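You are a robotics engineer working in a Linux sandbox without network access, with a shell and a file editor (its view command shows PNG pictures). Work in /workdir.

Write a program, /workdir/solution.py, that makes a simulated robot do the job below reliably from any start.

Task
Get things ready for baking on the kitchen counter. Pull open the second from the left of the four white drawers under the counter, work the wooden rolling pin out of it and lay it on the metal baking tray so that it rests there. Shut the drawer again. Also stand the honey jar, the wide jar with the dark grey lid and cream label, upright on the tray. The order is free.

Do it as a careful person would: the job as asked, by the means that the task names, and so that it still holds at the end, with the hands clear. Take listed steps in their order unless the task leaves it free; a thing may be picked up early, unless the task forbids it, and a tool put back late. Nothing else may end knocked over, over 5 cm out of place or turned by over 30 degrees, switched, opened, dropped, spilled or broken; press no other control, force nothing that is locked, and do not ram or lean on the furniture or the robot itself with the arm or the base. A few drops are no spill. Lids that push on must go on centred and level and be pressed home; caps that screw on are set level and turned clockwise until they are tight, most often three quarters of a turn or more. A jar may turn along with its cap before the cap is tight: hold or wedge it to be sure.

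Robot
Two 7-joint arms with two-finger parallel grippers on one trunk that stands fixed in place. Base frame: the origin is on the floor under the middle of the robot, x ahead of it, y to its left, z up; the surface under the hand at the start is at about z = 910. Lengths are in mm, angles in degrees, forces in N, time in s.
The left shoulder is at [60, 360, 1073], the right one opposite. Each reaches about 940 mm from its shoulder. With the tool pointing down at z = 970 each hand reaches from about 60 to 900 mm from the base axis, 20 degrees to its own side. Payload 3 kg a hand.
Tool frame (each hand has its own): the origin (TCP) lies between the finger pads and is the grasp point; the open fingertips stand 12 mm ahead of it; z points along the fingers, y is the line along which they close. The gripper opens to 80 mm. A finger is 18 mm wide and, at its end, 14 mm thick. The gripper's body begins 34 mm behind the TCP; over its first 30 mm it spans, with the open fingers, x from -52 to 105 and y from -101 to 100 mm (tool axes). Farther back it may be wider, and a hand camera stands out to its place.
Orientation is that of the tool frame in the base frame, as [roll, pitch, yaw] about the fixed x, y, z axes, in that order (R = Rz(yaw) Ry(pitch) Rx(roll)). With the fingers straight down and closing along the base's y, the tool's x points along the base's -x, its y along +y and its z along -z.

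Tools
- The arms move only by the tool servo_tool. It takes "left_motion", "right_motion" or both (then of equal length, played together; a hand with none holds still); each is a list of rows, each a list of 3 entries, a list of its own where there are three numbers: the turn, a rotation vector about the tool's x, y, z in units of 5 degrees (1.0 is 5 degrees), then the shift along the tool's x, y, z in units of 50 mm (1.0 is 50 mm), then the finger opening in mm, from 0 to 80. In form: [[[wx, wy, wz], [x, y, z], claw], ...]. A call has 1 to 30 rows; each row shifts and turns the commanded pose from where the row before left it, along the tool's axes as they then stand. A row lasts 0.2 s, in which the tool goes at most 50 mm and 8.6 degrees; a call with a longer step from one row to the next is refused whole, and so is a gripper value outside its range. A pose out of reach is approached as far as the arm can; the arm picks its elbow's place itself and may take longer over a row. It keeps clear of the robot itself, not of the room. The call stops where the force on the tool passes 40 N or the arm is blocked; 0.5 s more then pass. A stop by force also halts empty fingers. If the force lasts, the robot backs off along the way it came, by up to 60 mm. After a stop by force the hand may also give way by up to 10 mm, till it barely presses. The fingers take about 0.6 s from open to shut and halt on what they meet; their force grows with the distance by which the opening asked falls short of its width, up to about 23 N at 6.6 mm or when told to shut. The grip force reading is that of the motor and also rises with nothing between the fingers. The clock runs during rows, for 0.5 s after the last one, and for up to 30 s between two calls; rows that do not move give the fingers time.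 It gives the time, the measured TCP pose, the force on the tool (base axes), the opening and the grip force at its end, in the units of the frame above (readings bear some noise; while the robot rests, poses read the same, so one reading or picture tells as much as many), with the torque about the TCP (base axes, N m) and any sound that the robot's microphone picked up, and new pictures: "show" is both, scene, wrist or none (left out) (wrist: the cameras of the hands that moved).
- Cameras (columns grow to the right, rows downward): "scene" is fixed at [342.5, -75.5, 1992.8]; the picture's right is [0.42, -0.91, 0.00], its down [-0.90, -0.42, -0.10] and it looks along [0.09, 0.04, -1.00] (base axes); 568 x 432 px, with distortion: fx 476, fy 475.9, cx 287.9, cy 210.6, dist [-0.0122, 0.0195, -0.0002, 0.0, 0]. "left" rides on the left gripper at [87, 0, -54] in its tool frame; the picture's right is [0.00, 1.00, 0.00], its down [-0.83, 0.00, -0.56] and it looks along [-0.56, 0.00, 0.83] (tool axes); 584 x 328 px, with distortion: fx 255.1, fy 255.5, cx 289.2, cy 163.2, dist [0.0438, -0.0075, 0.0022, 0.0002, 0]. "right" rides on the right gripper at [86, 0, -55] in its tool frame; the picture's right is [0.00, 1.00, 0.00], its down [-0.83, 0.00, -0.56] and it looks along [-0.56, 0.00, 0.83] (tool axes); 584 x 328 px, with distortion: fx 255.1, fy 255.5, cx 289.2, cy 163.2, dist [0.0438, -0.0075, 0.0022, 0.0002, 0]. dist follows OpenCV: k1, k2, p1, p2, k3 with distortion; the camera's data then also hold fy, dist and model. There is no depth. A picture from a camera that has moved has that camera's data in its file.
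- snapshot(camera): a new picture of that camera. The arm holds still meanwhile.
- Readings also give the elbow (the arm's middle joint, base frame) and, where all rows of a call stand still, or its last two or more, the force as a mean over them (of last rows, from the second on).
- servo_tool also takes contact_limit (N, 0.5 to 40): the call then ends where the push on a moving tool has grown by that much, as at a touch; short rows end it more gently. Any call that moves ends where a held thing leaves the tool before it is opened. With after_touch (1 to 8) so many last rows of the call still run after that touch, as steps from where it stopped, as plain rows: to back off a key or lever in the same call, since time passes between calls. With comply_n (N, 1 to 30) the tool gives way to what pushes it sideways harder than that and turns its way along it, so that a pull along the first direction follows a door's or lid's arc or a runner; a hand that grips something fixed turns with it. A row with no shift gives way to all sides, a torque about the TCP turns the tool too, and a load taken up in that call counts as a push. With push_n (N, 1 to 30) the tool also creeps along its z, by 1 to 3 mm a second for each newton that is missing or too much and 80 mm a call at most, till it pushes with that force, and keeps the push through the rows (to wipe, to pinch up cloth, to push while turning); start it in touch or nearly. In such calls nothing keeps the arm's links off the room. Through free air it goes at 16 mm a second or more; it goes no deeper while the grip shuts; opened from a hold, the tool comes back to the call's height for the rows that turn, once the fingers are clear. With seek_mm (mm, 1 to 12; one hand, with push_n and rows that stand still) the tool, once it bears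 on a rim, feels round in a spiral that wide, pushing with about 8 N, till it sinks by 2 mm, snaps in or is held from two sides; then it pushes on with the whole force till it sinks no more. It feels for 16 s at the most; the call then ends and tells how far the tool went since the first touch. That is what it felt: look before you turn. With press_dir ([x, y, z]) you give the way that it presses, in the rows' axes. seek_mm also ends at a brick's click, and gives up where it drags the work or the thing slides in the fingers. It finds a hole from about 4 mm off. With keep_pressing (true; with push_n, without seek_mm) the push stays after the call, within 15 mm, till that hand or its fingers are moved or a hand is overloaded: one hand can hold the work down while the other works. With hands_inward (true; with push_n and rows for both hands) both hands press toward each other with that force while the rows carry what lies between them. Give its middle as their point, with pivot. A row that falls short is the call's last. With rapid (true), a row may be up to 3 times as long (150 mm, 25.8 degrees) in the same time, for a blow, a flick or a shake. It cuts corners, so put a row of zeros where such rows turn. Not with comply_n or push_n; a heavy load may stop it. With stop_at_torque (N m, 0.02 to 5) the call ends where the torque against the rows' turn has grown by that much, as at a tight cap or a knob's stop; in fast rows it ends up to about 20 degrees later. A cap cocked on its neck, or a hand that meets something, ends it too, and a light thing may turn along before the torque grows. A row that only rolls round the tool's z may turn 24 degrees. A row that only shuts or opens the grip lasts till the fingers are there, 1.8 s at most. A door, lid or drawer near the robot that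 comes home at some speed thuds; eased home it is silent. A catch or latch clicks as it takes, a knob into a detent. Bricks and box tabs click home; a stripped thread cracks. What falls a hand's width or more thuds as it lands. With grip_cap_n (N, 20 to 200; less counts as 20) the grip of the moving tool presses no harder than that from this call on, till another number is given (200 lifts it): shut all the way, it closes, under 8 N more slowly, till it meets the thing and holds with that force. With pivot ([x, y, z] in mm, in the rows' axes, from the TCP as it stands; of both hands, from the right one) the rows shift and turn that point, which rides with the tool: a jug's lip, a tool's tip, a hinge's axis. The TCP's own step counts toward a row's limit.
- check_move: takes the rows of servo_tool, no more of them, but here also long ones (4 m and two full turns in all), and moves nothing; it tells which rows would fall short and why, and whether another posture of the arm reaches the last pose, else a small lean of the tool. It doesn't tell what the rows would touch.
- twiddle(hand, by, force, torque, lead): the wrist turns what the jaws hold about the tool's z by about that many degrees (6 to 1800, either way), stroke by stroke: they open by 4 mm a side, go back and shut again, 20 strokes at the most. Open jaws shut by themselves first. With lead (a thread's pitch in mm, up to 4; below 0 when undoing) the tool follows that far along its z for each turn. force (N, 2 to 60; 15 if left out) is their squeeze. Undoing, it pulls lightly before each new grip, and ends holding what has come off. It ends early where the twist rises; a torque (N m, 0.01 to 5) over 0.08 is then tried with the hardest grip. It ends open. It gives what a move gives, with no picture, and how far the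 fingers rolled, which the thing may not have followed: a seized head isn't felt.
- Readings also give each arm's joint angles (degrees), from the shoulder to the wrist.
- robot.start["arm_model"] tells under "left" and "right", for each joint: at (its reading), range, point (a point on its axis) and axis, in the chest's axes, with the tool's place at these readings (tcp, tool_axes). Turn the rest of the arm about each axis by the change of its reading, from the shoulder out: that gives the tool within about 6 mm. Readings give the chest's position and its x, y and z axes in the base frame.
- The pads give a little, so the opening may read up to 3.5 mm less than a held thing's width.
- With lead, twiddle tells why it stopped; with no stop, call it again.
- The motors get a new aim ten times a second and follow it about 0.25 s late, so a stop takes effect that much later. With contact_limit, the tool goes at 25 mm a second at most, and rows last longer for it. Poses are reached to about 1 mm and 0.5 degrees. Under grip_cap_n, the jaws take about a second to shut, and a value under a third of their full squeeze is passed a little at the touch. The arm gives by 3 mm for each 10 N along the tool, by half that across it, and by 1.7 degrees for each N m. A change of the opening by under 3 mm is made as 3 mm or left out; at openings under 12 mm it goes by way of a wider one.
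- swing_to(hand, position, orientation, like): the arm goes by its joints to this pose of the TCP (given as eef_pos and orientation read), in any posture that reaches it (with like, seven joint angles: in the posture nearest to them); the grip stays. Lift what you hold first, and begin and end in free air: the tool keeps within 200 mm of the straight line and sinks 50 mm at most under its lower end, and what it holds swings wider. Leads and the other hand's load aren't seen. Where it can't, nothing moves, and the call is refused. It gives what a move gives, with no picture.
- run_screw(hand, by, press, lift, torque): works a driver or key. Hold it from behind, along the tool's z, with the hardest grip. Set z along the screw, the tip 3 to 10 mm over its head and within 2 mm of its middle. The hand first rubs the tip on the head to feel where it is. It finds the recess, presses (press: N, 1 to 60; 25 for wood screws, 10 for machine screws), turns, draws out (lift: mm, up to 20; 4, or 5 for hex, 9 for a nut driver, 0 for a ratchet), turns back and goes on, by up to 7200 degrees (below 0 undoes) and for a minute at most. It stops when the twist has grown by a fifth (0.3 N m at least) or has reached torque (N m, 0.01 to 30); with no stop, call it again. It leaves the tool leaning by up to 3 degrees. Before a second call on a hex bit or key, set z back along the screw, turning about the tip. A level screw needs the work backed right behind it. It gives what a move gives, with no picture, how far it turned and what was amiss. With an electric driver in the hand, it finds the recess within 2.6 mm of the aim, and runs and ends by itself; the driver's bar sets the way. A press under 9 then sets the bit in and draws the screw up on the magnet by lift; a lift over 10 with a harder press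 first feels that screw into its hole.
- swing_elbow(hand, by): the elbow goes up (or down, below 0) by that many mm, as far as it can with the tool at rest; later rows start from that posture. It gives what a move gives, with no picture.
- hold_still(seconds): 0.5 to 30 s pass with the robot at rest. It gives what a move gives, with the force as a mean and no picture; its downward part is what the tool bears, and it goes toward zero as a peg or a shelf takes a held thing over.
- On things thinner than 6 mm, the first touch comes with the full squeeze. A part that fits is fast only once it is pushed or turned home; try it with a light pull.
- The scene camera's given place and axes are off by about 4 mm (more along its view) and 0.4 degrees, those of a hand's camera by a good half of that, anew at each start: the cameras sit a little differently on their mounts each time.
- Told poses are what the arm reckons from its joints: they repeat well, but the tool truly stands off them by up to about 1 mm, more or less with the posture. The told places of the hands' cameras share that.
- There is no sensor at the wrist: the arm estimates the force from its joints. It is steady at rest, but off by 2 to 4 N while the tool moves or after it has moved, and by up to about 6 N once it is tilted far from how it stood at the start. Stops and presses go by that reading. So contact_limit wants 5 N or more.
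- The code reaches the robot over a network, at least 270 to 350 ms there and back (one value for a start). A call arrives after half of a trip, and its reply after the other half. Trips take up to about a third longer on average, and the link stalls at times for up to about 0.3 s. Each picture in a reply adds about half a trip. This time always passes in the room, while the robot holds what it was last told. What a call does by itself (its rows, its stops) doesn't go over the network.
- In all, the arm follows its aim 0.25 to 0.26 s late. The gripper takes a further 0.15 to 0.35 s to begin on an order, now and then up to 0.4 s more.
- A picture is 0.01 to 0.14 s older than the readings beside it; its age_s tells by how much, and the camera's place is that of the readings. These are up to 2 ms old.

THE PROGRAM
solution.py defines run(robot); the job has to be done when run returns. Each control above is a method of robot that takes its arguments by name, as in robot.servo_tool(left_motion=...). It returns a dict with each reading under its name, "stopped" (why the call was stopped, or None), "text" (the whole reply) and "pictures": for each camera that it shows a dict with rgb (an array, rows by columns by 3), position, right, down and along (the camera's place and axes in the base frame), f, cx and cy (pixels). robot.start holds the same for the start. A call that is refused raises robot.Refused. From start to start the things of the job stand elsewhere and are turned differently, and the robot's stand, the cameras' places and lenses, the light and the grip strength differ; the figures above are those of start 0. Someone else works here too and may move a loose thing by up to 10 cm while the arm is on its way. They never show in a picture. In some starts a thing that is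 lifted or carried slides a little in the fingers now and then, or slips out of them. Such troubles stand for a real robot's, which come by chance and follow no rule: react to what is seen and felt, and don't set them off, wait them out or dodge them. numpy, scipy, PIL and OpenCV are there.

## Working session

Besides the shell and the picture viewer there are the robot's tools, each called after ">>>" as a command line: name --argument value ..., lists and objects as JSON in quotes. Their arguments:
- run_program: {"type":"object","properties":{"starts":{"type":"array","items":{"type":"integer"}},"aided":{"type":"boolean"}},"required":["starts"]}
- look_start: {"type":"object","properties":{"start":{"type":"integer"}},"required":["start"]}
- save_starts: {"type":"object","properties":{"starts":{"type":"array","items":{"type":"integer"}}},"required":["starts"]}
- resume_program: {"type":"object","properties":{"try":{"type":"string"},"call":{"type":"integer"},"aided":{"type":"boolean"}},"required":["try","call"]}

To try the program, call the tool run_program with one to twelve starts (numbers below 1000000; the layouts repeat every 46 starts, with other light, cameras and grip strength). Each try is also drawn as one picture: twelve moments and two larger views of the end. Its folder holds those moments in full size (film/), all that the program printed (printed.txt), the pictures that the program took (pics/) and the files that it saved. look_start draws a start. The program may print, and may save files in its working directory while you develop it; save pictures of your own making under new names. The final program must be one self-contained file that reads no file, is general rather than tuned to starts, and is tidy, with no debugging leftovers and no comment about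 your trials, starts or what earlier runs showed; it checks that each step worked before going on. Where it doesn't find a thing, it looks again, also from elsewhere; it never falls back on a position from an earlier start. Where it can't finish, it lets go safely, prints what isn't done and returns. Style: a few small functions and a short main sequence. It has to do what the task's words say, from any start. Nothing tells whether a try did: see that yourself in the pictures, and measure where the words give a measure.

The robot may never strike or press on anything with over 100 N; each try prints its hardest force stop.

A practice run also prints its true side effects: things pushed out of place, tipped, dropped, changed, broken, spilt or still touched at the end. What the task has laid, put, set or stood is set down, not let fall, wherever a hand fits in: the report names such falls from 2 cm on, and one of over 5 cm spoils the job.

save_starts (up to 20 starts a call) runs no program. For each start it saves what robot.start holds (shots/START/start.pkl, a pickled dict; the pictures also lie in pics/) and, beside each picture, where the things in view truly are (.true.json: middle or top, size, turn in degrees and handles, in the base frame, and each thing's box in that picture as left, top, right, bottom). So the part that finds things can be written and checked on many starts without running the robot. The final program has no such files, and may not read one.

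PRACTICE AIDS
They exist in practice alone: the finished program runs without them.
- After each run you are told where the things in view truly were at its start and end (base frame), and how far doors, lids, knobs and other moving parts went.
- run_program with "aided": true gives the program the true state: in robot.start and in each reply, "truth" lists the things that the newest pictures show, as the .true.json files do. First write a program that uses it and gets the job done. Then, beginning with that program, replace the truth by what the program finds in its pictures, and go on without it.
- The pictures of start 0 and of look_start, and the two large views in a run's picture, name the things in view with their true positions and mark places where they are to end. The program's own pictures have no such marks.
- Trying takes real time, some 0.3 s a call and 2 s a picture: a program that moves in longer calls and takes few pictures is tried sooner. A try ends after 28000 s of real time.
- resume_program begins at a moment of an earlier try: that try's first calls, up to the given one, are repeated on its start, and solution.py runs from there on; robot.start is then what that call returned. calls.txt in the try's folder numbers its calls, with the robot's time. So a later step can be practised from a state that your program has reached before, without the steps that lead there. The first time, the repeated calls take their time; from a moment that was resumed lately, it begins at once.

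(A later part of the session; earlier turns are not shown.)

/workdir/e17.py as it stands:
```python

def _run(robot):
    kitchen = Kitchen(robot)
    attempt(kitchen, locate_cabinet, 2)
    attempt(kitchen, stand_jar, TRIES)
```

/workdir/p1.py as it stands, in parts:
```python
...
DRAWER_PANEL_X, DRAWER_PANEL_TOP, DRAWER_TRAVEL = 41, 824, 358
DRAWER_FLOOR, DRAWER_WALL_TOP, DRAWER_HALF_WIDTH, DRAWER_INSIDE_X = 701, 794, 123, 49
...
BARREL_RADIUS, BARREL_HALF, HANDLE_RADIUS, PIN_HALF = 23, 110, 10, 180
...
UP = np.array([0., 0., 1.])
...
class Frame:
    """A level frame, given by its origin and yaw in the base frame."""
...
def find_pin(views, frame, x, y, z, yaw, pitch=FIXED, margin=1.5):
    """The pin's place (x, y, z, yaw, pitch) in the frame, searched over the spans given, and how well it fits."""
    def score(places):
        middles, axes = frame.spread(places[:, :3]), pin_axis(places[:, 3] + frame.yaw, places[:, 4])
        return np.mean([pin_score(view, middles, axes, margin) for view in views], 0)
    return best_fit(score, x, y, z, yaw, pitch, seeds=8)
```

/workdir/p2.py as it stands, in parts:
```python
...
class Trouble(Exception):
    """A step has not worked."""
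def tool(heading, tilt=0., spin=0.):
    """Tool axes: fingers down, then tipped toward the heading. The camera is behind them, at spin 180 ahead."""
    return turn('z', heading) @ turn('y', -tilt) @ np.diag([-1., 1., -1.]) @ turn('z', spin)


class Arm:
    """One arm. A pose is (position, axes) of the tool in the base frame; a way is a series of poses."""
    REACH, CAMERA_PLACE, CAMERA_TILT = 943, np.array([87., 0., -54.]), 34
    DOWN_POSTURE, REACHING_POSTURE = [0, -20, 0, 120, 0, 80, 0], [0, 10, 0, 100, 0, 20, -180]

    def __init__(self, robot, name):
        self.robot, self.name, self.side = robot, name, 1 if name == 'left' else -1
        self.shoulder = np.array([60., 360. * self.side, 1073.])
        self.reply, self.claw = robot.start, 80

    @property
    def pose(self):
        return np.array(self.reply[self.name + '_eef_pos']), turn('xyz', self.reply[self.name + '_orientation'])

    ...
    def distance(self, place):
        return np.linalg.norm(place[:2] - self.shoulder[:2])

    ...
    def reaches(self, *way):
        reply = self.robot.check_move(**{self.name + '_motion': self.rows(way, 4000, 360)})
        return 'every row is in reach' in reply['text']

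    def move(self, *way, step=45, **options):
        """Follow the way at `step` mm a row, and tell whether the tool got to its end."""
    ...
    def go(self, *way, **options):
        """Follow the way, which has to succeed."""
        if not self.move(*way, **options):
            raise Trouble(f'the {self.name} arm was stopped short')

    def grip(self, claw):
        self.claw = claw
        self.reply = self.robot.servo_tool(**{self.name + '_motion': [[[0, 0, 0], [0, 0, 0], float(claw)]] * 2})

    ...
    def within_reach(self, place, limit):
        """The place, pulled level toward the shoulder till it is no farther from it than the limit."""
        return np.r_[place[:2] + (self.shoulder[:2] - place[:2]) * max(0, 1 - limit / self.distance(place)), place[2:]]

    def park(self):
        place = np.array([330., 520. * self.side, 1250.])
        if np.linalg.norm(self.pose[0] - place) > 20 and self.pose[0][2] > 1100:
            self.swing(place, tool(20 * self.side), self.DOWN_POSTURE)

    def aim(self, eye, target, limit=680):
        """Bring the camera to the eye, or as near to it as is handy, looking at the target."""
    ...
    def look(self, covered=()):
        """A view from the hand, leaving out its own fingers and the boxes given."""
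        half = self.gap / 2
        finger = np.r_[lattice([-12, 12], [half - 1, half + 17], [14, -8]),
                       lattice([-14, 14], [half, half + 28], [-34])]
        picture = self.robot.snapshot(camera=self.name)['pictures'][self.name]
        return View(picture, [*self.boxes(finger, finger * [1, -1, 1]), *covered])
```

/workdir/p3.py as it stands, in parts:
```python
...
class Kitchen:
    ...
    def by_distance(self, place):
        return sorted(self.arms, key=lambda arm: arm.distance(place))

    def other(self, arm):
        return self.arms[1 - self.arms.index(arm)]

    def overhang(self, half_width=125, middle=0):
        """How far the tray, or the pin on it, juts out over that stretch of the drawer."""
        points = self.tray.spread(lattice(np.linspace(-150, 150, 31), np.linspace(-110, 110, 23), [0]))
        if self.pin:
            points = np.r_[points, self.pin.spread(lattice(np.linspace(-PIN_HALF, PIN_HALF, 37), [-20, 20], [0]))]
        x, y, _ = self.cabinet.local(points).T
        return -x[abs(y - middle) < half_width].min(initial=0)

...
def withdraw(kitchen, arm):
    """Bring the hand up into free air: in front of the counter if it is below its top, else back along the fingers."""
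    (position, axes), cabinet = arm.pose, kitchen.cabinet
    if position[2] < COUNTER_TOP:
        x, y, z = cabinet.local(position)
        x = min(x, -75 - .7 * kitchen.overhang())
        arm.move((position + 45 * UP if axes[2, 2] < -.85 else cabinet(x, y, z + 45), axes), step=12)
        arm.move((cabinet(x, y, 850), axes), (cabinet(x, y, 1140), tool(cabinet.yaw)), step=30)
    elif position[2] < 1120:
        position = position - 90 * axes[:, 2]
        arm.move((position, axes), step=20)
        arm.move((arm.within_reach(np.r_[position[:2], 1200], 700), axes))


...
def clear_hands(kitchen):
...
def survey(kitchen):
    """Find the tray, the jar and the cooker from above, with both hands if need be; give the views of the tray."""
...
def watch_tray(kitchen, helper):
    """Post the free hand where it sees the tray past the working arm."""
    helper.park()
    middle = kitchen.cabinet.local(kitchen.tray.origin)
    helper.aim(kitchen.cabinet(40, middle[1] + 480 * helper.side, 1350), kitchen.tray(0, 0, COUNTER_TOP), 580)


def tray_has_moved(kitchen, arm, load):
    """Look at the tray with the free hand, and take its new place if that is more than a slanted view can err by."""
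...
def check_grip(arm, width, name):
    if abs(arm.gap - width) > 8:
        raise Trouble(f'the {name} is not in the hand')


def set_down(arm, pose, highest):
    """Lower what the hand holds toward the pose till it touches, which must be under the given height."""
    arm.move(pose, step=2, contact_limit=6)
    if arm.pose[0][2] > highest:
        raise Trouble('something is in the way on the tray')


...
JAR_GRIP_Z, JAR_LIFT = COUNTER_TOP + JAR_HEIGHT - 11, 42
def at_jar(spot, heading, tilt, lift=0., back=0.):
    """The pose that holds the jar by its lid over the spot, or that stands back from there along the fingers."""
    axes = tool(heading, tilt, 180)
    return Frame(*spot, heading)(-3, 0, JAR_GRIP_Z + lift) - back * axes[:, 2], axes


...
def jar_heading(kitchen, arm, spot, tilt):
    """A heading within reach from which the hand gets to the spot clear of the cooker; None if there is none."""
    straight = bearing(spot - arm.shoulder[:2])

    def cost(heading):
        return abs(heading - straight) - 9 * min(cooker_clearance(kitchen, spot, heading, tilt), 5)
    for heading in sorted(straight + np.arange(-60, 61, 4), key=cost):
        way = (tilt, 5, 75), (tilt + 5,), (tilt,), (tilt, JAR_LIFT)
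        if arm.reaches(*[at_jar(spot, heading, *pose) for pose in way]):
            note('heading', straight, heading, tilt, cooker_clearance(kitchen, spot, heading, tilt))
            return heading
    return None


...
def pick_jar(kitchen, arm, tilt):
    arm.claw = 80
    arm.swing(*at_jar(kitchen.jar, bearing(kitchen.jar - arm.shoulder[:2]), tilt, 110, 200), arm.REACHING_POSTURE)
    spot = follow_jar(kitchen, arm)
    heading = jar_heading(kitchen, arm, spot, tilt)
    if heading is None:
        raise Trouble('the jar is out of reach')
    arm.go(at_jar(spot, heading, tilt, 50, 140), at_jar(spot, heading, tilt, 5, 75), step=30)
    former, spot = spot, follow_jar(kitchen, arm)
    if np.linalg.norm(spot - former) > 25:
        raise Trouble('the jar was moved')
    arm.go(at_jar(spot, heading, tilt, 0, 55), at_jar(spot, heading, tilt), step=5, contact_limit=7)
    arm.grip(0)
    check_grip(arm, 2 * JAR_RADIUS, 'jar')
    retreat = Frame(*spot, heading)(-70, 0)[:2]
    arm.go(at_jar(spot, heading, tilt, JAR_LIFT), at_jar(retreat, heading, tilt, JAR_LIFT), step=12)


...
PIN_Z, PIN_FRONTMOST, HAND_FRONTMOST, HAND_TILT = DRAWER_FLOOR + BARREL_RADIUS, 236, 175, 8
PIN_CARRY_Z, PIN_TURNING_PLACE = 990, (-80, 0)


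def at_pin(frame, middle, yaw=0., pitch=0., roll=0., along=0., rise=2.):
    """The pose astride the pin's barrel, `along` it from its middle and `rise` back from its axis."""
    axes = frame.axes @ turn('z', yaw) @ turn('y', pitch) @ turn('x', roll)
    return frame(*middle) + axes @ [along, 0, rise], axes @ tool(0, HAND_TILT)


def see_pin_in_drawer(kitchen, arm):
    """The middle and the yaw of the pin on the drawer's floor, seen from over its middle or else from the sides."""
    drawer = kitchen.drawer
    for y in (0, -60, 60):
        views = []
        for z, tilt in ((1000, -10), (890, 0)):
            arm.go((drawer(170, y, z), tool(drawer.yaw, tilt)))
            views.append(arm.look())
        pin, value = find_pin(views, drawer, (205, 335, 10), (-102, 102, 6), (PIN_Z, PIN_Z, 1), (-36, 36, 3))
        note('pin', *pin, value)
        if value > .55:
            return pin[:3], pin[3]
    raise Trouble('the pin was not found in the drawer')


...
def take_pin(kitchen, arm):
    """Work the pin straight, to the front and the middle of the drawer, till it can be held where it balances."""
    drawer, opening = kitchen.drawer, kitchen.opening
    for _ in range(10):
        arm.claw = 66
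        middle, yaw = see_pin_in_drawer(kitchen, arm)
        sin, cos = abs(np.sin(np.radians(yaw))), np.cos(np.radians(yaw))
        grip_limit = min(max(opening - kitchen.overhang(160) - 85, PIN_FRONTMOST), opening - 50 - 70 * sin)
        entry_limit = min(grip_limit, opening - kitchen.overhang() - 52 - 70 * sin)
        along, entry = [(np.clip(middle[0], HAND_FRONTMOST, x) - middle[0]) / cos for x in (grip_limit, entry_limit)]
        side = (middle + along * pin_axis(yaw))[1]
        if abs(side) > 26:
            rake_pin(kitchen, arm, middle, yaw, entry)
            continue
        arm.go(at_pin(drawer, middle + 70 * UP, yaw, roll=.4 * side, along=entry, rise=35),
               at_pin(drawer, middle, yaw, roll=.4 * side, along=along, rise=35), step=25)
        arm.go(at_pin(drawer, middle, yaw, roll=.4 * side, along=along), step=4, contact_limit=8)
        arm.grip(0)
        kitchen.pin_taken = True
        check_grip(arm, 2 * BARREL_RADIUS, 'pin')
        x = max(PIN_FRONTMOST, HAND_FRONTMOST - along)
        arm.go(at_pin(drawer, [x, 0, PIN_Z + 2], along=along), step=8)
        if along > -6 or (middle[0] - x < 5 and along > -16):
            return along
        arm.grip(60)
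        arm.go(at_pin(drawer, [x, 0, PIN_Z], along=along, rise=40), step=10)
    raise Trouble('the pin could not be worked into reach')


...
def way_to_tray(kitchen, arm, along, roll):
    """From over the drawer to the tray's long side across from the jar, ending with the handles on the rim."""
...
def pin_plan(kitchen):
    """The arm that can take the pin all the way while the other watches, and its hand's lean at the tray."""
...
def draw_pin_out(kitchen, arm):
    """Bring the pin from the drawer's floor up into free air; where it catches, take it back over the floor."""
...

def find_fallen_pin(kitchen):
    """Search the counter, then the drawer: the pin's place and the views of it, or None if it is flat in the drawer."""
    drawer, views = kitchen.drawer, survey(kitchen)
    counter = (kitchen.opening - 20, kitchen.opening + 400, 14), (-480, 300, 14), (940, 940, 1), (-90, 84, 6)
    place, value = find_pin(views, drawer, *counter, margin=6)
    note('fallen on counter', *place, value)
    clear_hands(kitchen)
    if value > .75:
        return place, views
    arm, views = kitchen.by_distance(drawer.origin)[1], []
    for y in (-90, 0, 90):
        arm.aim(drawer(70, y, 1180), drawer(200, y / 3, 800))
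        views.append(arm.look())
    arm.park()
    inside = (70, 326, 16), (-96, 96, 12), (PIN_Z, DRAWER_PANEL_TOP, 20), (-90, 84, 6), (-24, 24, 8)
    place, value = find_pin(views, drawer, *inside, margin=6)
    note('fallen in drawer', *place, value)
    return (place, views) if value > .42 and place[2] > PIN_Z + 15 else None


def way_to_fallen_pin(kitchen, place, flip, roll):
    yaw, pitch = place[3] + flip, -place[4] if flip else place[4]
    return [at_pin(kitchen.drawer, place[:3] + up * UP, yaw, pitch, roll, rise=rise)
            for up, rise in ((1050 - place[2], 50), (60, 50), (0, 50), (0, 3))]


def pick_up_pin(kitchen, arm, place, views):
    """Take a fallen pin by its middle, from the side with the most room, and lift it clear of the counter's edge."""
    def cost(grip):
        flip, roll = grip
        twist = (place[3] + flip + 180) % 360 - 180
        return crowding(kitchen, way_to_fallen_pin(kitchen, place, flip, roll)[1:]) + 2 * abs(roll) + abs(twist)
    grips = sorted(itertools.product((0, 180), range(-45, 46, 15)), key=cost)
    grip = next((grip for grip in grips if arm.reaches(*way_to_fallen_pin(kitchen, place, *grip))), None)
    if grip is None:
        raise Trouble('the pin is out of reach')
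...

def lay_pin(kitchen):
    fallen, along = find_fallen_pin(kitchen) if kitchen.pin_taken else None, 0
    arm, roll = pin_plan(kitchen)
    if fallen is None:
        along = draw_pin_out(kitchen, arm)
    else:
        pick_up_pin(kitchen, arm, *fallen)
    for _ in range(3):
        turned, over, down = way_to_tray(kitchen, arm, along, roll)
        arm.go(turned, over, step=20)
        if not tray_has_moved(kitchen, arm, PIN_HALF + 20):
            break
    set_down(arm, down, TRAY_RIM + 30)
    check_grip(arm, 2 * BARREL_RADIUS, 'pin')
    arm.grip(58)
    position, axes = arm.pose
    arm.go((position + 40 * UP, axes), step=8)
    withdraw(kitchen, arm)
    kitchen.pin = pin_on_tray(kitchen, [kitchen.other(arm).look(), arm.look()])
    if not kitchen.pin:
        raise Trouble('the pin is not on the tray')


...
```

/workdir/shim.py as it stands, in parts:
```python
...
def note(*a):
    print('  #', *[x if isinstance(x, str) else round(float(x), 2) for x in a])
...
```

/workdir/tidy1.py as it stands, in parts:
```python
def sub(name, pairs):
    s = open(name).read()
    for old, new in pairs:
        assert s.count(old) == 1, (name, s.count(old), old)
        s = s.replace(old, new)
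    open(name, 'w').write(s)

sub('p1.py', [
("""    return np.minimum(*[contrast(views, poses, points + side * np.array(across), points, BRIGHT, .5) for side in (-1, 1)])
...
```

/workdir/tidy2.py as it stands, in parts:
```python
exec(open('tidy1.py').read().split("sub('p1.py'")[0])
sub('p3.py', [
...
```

```bash
cd /workdir && cat > tidy3.py <<'E'
exec(open('tidy1.py').read().split("sub('p1.py'")[0])
sub('p3.py', [
("""        arm.move((cabinet(x, y, 850), axes), (cabinet(x, y, 1140), tool(cabinet.yaw)), step=30)
""", """        arm.move((cabinet(x, y, max(z + 45, 850)), axes), (cabinet(x, y, 1140), tool(cabinet.yaw)), step=30)
"""),
("""        raise Trouble('something is in the way on the tray')
""", """        raise Trouble('something is in the way below the hand')
"""),
("""        way = (tilt, 5, 75), (tilt + 5,), (tilt,), (tilt, JAR_LIFT)
        if arm.reaches(*[at_jar(spot, heading, *pose) for pose in way]):
""", """        way = [at_jar(spot, heading, *pose) for pose in ((tilt, 5, 75), (tilt + 5,), (tilt,))]
        if arm.reaches(*way, at_jar(arm.within_reach(spot, arm.EASY_REACH), heading, tilt, JAR_LIFT)):
"""),
("""    retreat = Frame(*spot, heading)(-70, 0)[:2]
    arm.go(at_jar(spot, heading, tilt, JAR_LIFT), at_jar(retreat, heading, tilt, JAR_LIFT), step=12)
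""", """    retreat = arm.within_reach(spot, arm.EASY_REACH), Frame(*spot, heading)(-70, 0)[:2]
    arm.go(*[at_jar(place, heading, tilt, JAR_LIFT) for place in retreat], step=12)
"""),
("""PIN_CARRY_Z, PIN_TURNING_PLACE = 990, (-80, 0)
""", """PIN_CARRY_Z, PIN_TURNING_PLACE, PIN_PASSING_PLACE, WRIST_ROOM = 990, (-80, 0), (130, 0), 60
"""),
('''def see_pin_in_drawer(kitchen, arm):
''', '''def wrist_room(kitchen, arm):
    """How far the wrist's middle stays from the counter's edge and the tray while the hand is at the pin's middle.

    The wrist stands off from the hand toward its arm's side; in a tightly folded arm it swings on toward the counter.
    """
    swing = np.interp(arm.distance(kitchen.drawer(PIN_FRONTMOST, 0)), (420, 520), (40, -15))
    return kitchen.opening - PIN_FRONTMOST - swing - kitchen.overhang(70, 85 * arm.side)


def see_pin_in_drawer(kitchen, arm):
'''),
("""    drawer, opening = kitchen.drawer, kitchen.opening
""", """    drawer, opening = kitchen.drawer, kitchen.opening
    spare = min(opening - PIN_FRONTMOST - kitchen.overhang(160) - 85, wrist_room(kitchen, arm) - WRIST_ROOM)
"""),
("""        grip_limit = min(max(opening - kitchen.overhang(160) - 85, PIN_FRONTMOST), opening - 50 - 70 * sin)
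""", """        grip_limit = min(PIN_FRONTMOST + max(spare, 0), opening - 50 - 70 * sin)
"""),
])
s = open('p3.py').read()
old = s[s.index('def find_fallen_pin'):s.index('def way_to_fallen_pin')]
new = '''def set_pin_down(kitchen, arm, pose):
    """Lower the pin till it rests, a little before the pose, and let go of it."""
    set_down(arm, pose, pose[0][2] + 30)
    check_grip(arm, 2 * BARREL_RADIUS, 'pin')
    arm.grip(58)
    position, axes = arm.pose
    arm.go((position + 40 * UP, axes), step=8)
    withdraw(kitchen, arm)


def pin_over_drawer(kitchen):
    """The pin's place and the views of it if it rests on the drawer's walls or its front, else None."""
    drawer, views = kitchen.drawer, []
    clear_hands(kitchen)
    arm = kitchen.by_distance(drawer.origin)[1]
    for y in (-90, 0, 90):
        arm.aim(drawer(70, y, 1180), drawer(200, y / 3, 800))
        views.append(arm.look())
    arm.park()
    spans = (70, 326, 16), (-96, 96, 12), (PIN_Z, DRAWER_PANEL_TOP, 20), (-90, 84, 6), (-24, 24, 8)
    place, value = find_pin(views, drawer, *spans, margin=6)
    note('fallen in drawer', *place, value)
    return (place, views) if value > .42 and place[2] > PIN_Z + 15 else None


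def pin_on_counter(kitchen):
    """The pin's place in the drawer's frame and the views of it if it lies on the counter or the tray, else None."""
    views = survey(kitchen)
    spans = (kitchen.opening - 20, kitchen.opening + 400, 14), (-480, 300, 14), (940, 940, 1), (-90, 84, 6)
    place, value = find_pin(views, kitchen.drawer, *spans, margin=6)
    note('fallen on counter', *place, value)
    clear_hands(kitchen)
    return (place, views) if value > .75 else None


def pass_pin(kitchen, helper):
    """Have the helper fetch the pin and lay it across the drawer's walls, where the other hand has room to take it."""
    clear_hands(kitchen)
    along = draw_pin_out(kitchen, helper)
    for yaw in (90 * helper.side, -90 * helper.side):
        heights = PIN_CARRY_Z, DRAWER_WALL_TOP + 40, DRAWER_WALL_TOP - 2
        way = [at_pin(kitchen.drawer, (*PIN_PASSING_PLACE, z), yaw, along=along) for z in heights]
        if helper.reaches(*way):
            break
    note('pass', helper.name, yaw)
    helper.go(*way[:-1], step=20)
    set_pin_down(kitchen, helper, way[-1])
    found = pin_over_drawer(kitchen)
    if found is None:
        raise Trouble('the pin does not lie across the drawer')
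    watch_tray(kitchen, helper)
    return found


'''
s = s.replace(old, new)
old = s[s.index('def lay_pin'):s.index("    kitchen.pin = pin_on_tray")]
new = '''def lay_pin(kitchen):
    found = (pin_on_counter(kitchen) or pin_over_drawer(kitchen)) if kitchen.pin_taken else None
    arm, roll = pin_plan(kitchen)
    helper, along = kitchen.other(arm), 0
    note('room', wrist_room(kitchen, arm), wrist_room(kitchen, helper))
    if not found and wrist_room(kitchen, arm) < min(WRIST_ROOM + 25 * kitchen.failures, wrist_room(kitchen, helper)):
        found = pass_pin(kitchen, helper)
    if found:
        pick_up_pin(kitchen, arm, *found)
    else:
        along = draw_pin_out(kitchen, arm)
    for _ in range(3):
        turned, over, down = way_to_tray(kitchen, arm, along, roll)
        arm.go(turned, over, step=20)
        if not tray_has_moved(kitchen, arm, PIN_HALF + 20):
            break
    set_pin_down(kitchen, arm, down)
'''
s = s.replace(old, new).replace("[kitchen.other(arm).look(), arm.look()]", "[helper.look(), arm.look()]")
s = s.replace('way_to_fallen_pin', 'way_to_pin').replace('Take a fallen pin by its middle', 'Take the pin by its middle where it lies')
open('p3.py', 'w').write(s)
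sub('p2.py', [("    REACH, CAMERA_PLACE, CAMERA_TILT = 943, np", "    REACH, EASY_REACH, CAMERA_PLACE, CAMERA_TILT = 943, 918, np")])
E
python tidy3.py && awk 'length>120{print FILENAME": "$0}' p1.py p2.py p3.py; (cat p1.py p2.py p3.py shim.py e17.py; echo "TRIES=1") > solution.py; python -c "import solution"
```

```text
p3.py:     """Take the pin by its middle where it lies, from the side with the most room, and lift it clear of the counter's edge."""
```

>>> resume_program --try "032_start38" --call 31 --aided true

```text
start 38: the program ran to its end; ended at 145 s after 54 calls; force stops 0; side effects: none; picture: runs/035_start38/film.png
truly, at the start (base frame, mm): second counter drawer middle [771.0, 212.0, 731.0], slid to 0.0 (shut 0.0, open 370.0); baking tray middle [723.0, -2.0, 922.0], turned -107.0 degrees; jar of honey middle [940.0, -75.0, 962.0], turned -93.0 degrees; rice cooker lever middle [783.0, -412.0, 974.0], slid to -0.0 (shut 0.0, open 16.0); rice cooker lid middle [940.0, -390.0, 1135.0], turned -90.0 degrees; rice cooker pot middle [940.0, -390.0, 1033.0], turned -90.0 degrees; rice cooker middle [934.0, -391.0, 1005.0], turned -82.0 degrees
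truly, at the end (base frame, mm): second counter drawer middle [771.0, 212.0, 731.0], slid to 0.0 (shut 0.0, open 370.0); baking tray middle [723.0, -2.0, 922.0], turned -107.0 degrees; jar of honey middle [803.0, 68.0, 966.0], turned -57.0 degrees
truly, parts that move: second counter drawer slides from 0 (shut) to 370 (open) mm: 0 at the start, 0 to 0 on the way, 0 at the end; rice cooker lever slides from 0 (shut) to 16 (open) mm: -0 at the start, -0 to -0 on the way, -0 at the end
```

```bash
cd /workdir && python lg.py 035_start38 28 70 | grep -v -E "check|park|withdraw" | cut -c1-130; cat p1.py p2.py p3.py shim.py > solution.py
```

```text
  # heading 13.98 -6.02 58.0 -14.77
39 R pick_jar 110 [908 -125 1050] [-180 -58 -6] F [-2 2 -2] gap 80
40 snap R follow_jar (tray [723 -2 922] -107 0) (jar [977 -131 962] -93 0)
  # jar 0.99
41 R pick_jar 115 [968 -132 1004] [-180 -58 -6] F [-1 2 -2] gap 80   row 16 (row 16: the arm is stretched; 4 mm and 0°)
42 R [g pick_jar] 118 [968 -132 1004] [180 -58 -6] F [-2 3 -1] gap 68
43 R pick_jar 120 [902 -125 1046] [-180 -58 -6] F [0 1 -8] gap 68
  # heading 29.96 29.96 58.0 181.97
45 R put_jar 124 [795 64 1046] [180 -58 30] F [0 -1 -6] gap 68
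46 snap L tray_has_moved (jar [803 68 1005] -58 0)
  # tray 0.5 0.49
47 R set_down 130 [795 64 1008] [180 -58 30] F [0 0 -3] gap 68 stopped in row 22 (R hand): touch
48 R [g put_jar] 132 [795 64 1008] [180 -58 30] F [0 1 -1] gap 80
49 R put_jar 134 [743 34 1051] [180 -58 30] F [0 1 -2] gap 80
50 snap R follow_jar (jar [803 68 966] -57 0)
  # jar 0.76
```

>>> run_program --starts '[36,33]' --aided true

```text
start 36: the program ran to its end; ended at 415 s after 168 calls; force stops 0; side effects: none; picture: runs/036_start36/film.png
truly, at the start (base frame, mm): second counter drawer middle [625.0, -395.0, 731.0], slid to 0.0 (shut 0.0, open 370.0); baking tray middle [490.0, -442.0, 922.0], turned 160.0 degrees; jar of honey middle [497.0, -761.0, 962.0], turned 160.0 degrees; cumin jar middle [637.0, -679.0, 955.0], turned -120.0 degrees; bottle of soy sauce middle [601.0, -827.0, 1027.0], turned -120.0 degrees; bottle of vanilla essence middle [707.0, -636.0, 965.0], turned -120.0 degrees; jar of instant coffee middle [679.0, -749.0, 972.0], turned -120.0 degrees; rice cooker lid middle [318.0, -940.0, 1135.0], turned -135.0 degrees; rice cooker lever middle [192.0, -845.0, 974.0], slid to -0.0 (shut 0.0, open 16.0); rice cooker pot middle [318.0, -940.0, 1033.0], turned -135.0 degrees; bottle of chilli sauce middle [743.0, -728.0, 985.0], turned -120.0 degrees; rice cooker middle [314.0, -937.0, 1005.0], turned -127.0 degrees
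truly, at the end (base frame, mm): second counter drawer middle [625.0, -395.0, 731.0], slid to 0.0 (shut 0.0, open 370.0); rolling pin middle [492.0, -400.0, 946.0], turned -111.0 degrees; baking tray middle [490.0, -442.0, 922.0], turned 160.0 degrees; jar of honey middle [559.0, -526.0, 966.0], turned -145.0 degrees; rice cooker lid middle [318.0, -940.0, 1135.0], turned -135.0 degrees; rice cooker lever middle [192.0, -845.0, 974.0], slid to -0.0 (shut 0.0, open 16.0)
truly, parts that move: second counter drawer slides from 0 (shut) to 370 (open) mm: 0 at the start, 0 to 310.1 on the way, 0 at the end; rice cooker lever slides from 0 (shut) to 16 (open) mm: -0 at the start, -0 to -0 on the way, -0 at the end; left sliding window slides from 0 (shut) to 800 (open) mm: 0 at the start, 0 to 0 on the way, 0 at the end; third counter drawer slides from 0 (shut) to 370 (open) mm: 0 at the start, 0 to 0 on the way, 0 at the end; fourth counter drawer slides from 0 (shut) to 370 (open) mm: 0 at the start, 0 to 0 on the way, 0 at the end; first counter drawer slides from 0 (shut) to 370 (open) mm: 0 at the start, 0 to 0 on the way, 0 at the end; second counter door turns from 0 (shut) to 100 (open) degrees: 0 at the start, 0 to 0 on the way, 0 at the end
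lay_pin: the pin did not come out of the drawer
Done.

start 33: the program ran to its end; ended at 343 s after 145 calls; force stops 0; side effects: none; picture: runs/036_start33/film.png
truly, at the start (base frame, mm): second counter drawer middle [660.0, -359.0, 731.0], slid to 0.0 (shut 0.0, open 370.0); baking tray middle [521.0, -380.0, 922.0], turned 140.0 degrees; jar of honey middle [567.0, -686.0, 962.0], turned 147.0 degrees; rice cooker lid middle [354.0, -905.0, 1135.0], turned -135.0 degrees; rice cooker lever middle [227.0, -810.0, 974.0], slid to -0.0 (shut 0.0, open 16.0); rice cooker pot middle [354.0, -905.0, 1033.0], turned -135.0 degrees; cumin jar middle [672.0, -643.0, 955.0], turned -120.0 degrees; rice cooker middle [349.0, -901.0, 1005.0], turned -127.0 degrees; bottle of soy sauce middle [637.0, -792.0, 1027.0], turned -120.0 degrees; jar of instant coffee middle [714.0, -714.0, 972.0], turned -120.0 degrees; bottle of vanilla essence middle [743.0, -601.0, 965.0], turned -120.0 degrees; third counter drawer middle [437.0, -582.0, 731.0], slid to 0.0 (shut 0.0, open 370.0)
truly, at the end (base frame, mm): second counter drawer middle [660.0, -359.0, 731.0], slid to 0.0 (shut 0.0, open 370.0); rolling pin middle [544.0, -345.0, 946.0], turned -131.0 degrees; baking tray middle [521.0, -380.0, 922.0], turned 140.0 degrees; jar of honey middle [562.0, -485.0, 966.0], turned 166.0 degrees; rice cooker lid middle [354.0, -905.0, 1135.0], turned -135.0 degrees; rice cooker lever middle [227.0, -810.0, 974.0], slid to -0.0 (shut 0.0, open 16.0)
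truly, parts that move: second counter drawer slides from 0 (shut) to 370 (open) mm: 0 at the start, 0 to 358.9 on the way, 0 at the end; rice cooker lever slides from 0 (shut) to 16 (open) mm: -0 at the start, -0 to -0 on the way, -0 at the end; third counter drawer slides from 0 (shut) to 370 (open) mm: 0 at the start, 0 to 0 on the way, 0 at the end; first counter drawer slides from 0 (shut) to 370 (open) mm: 0 at the start, 0 to 0 on the way, 0 at the end; second counter door turns from 0 (shut) to 100 (open) degrees: 0 at the start, 0 to 0 on the way, 0 at the end
Done.
```

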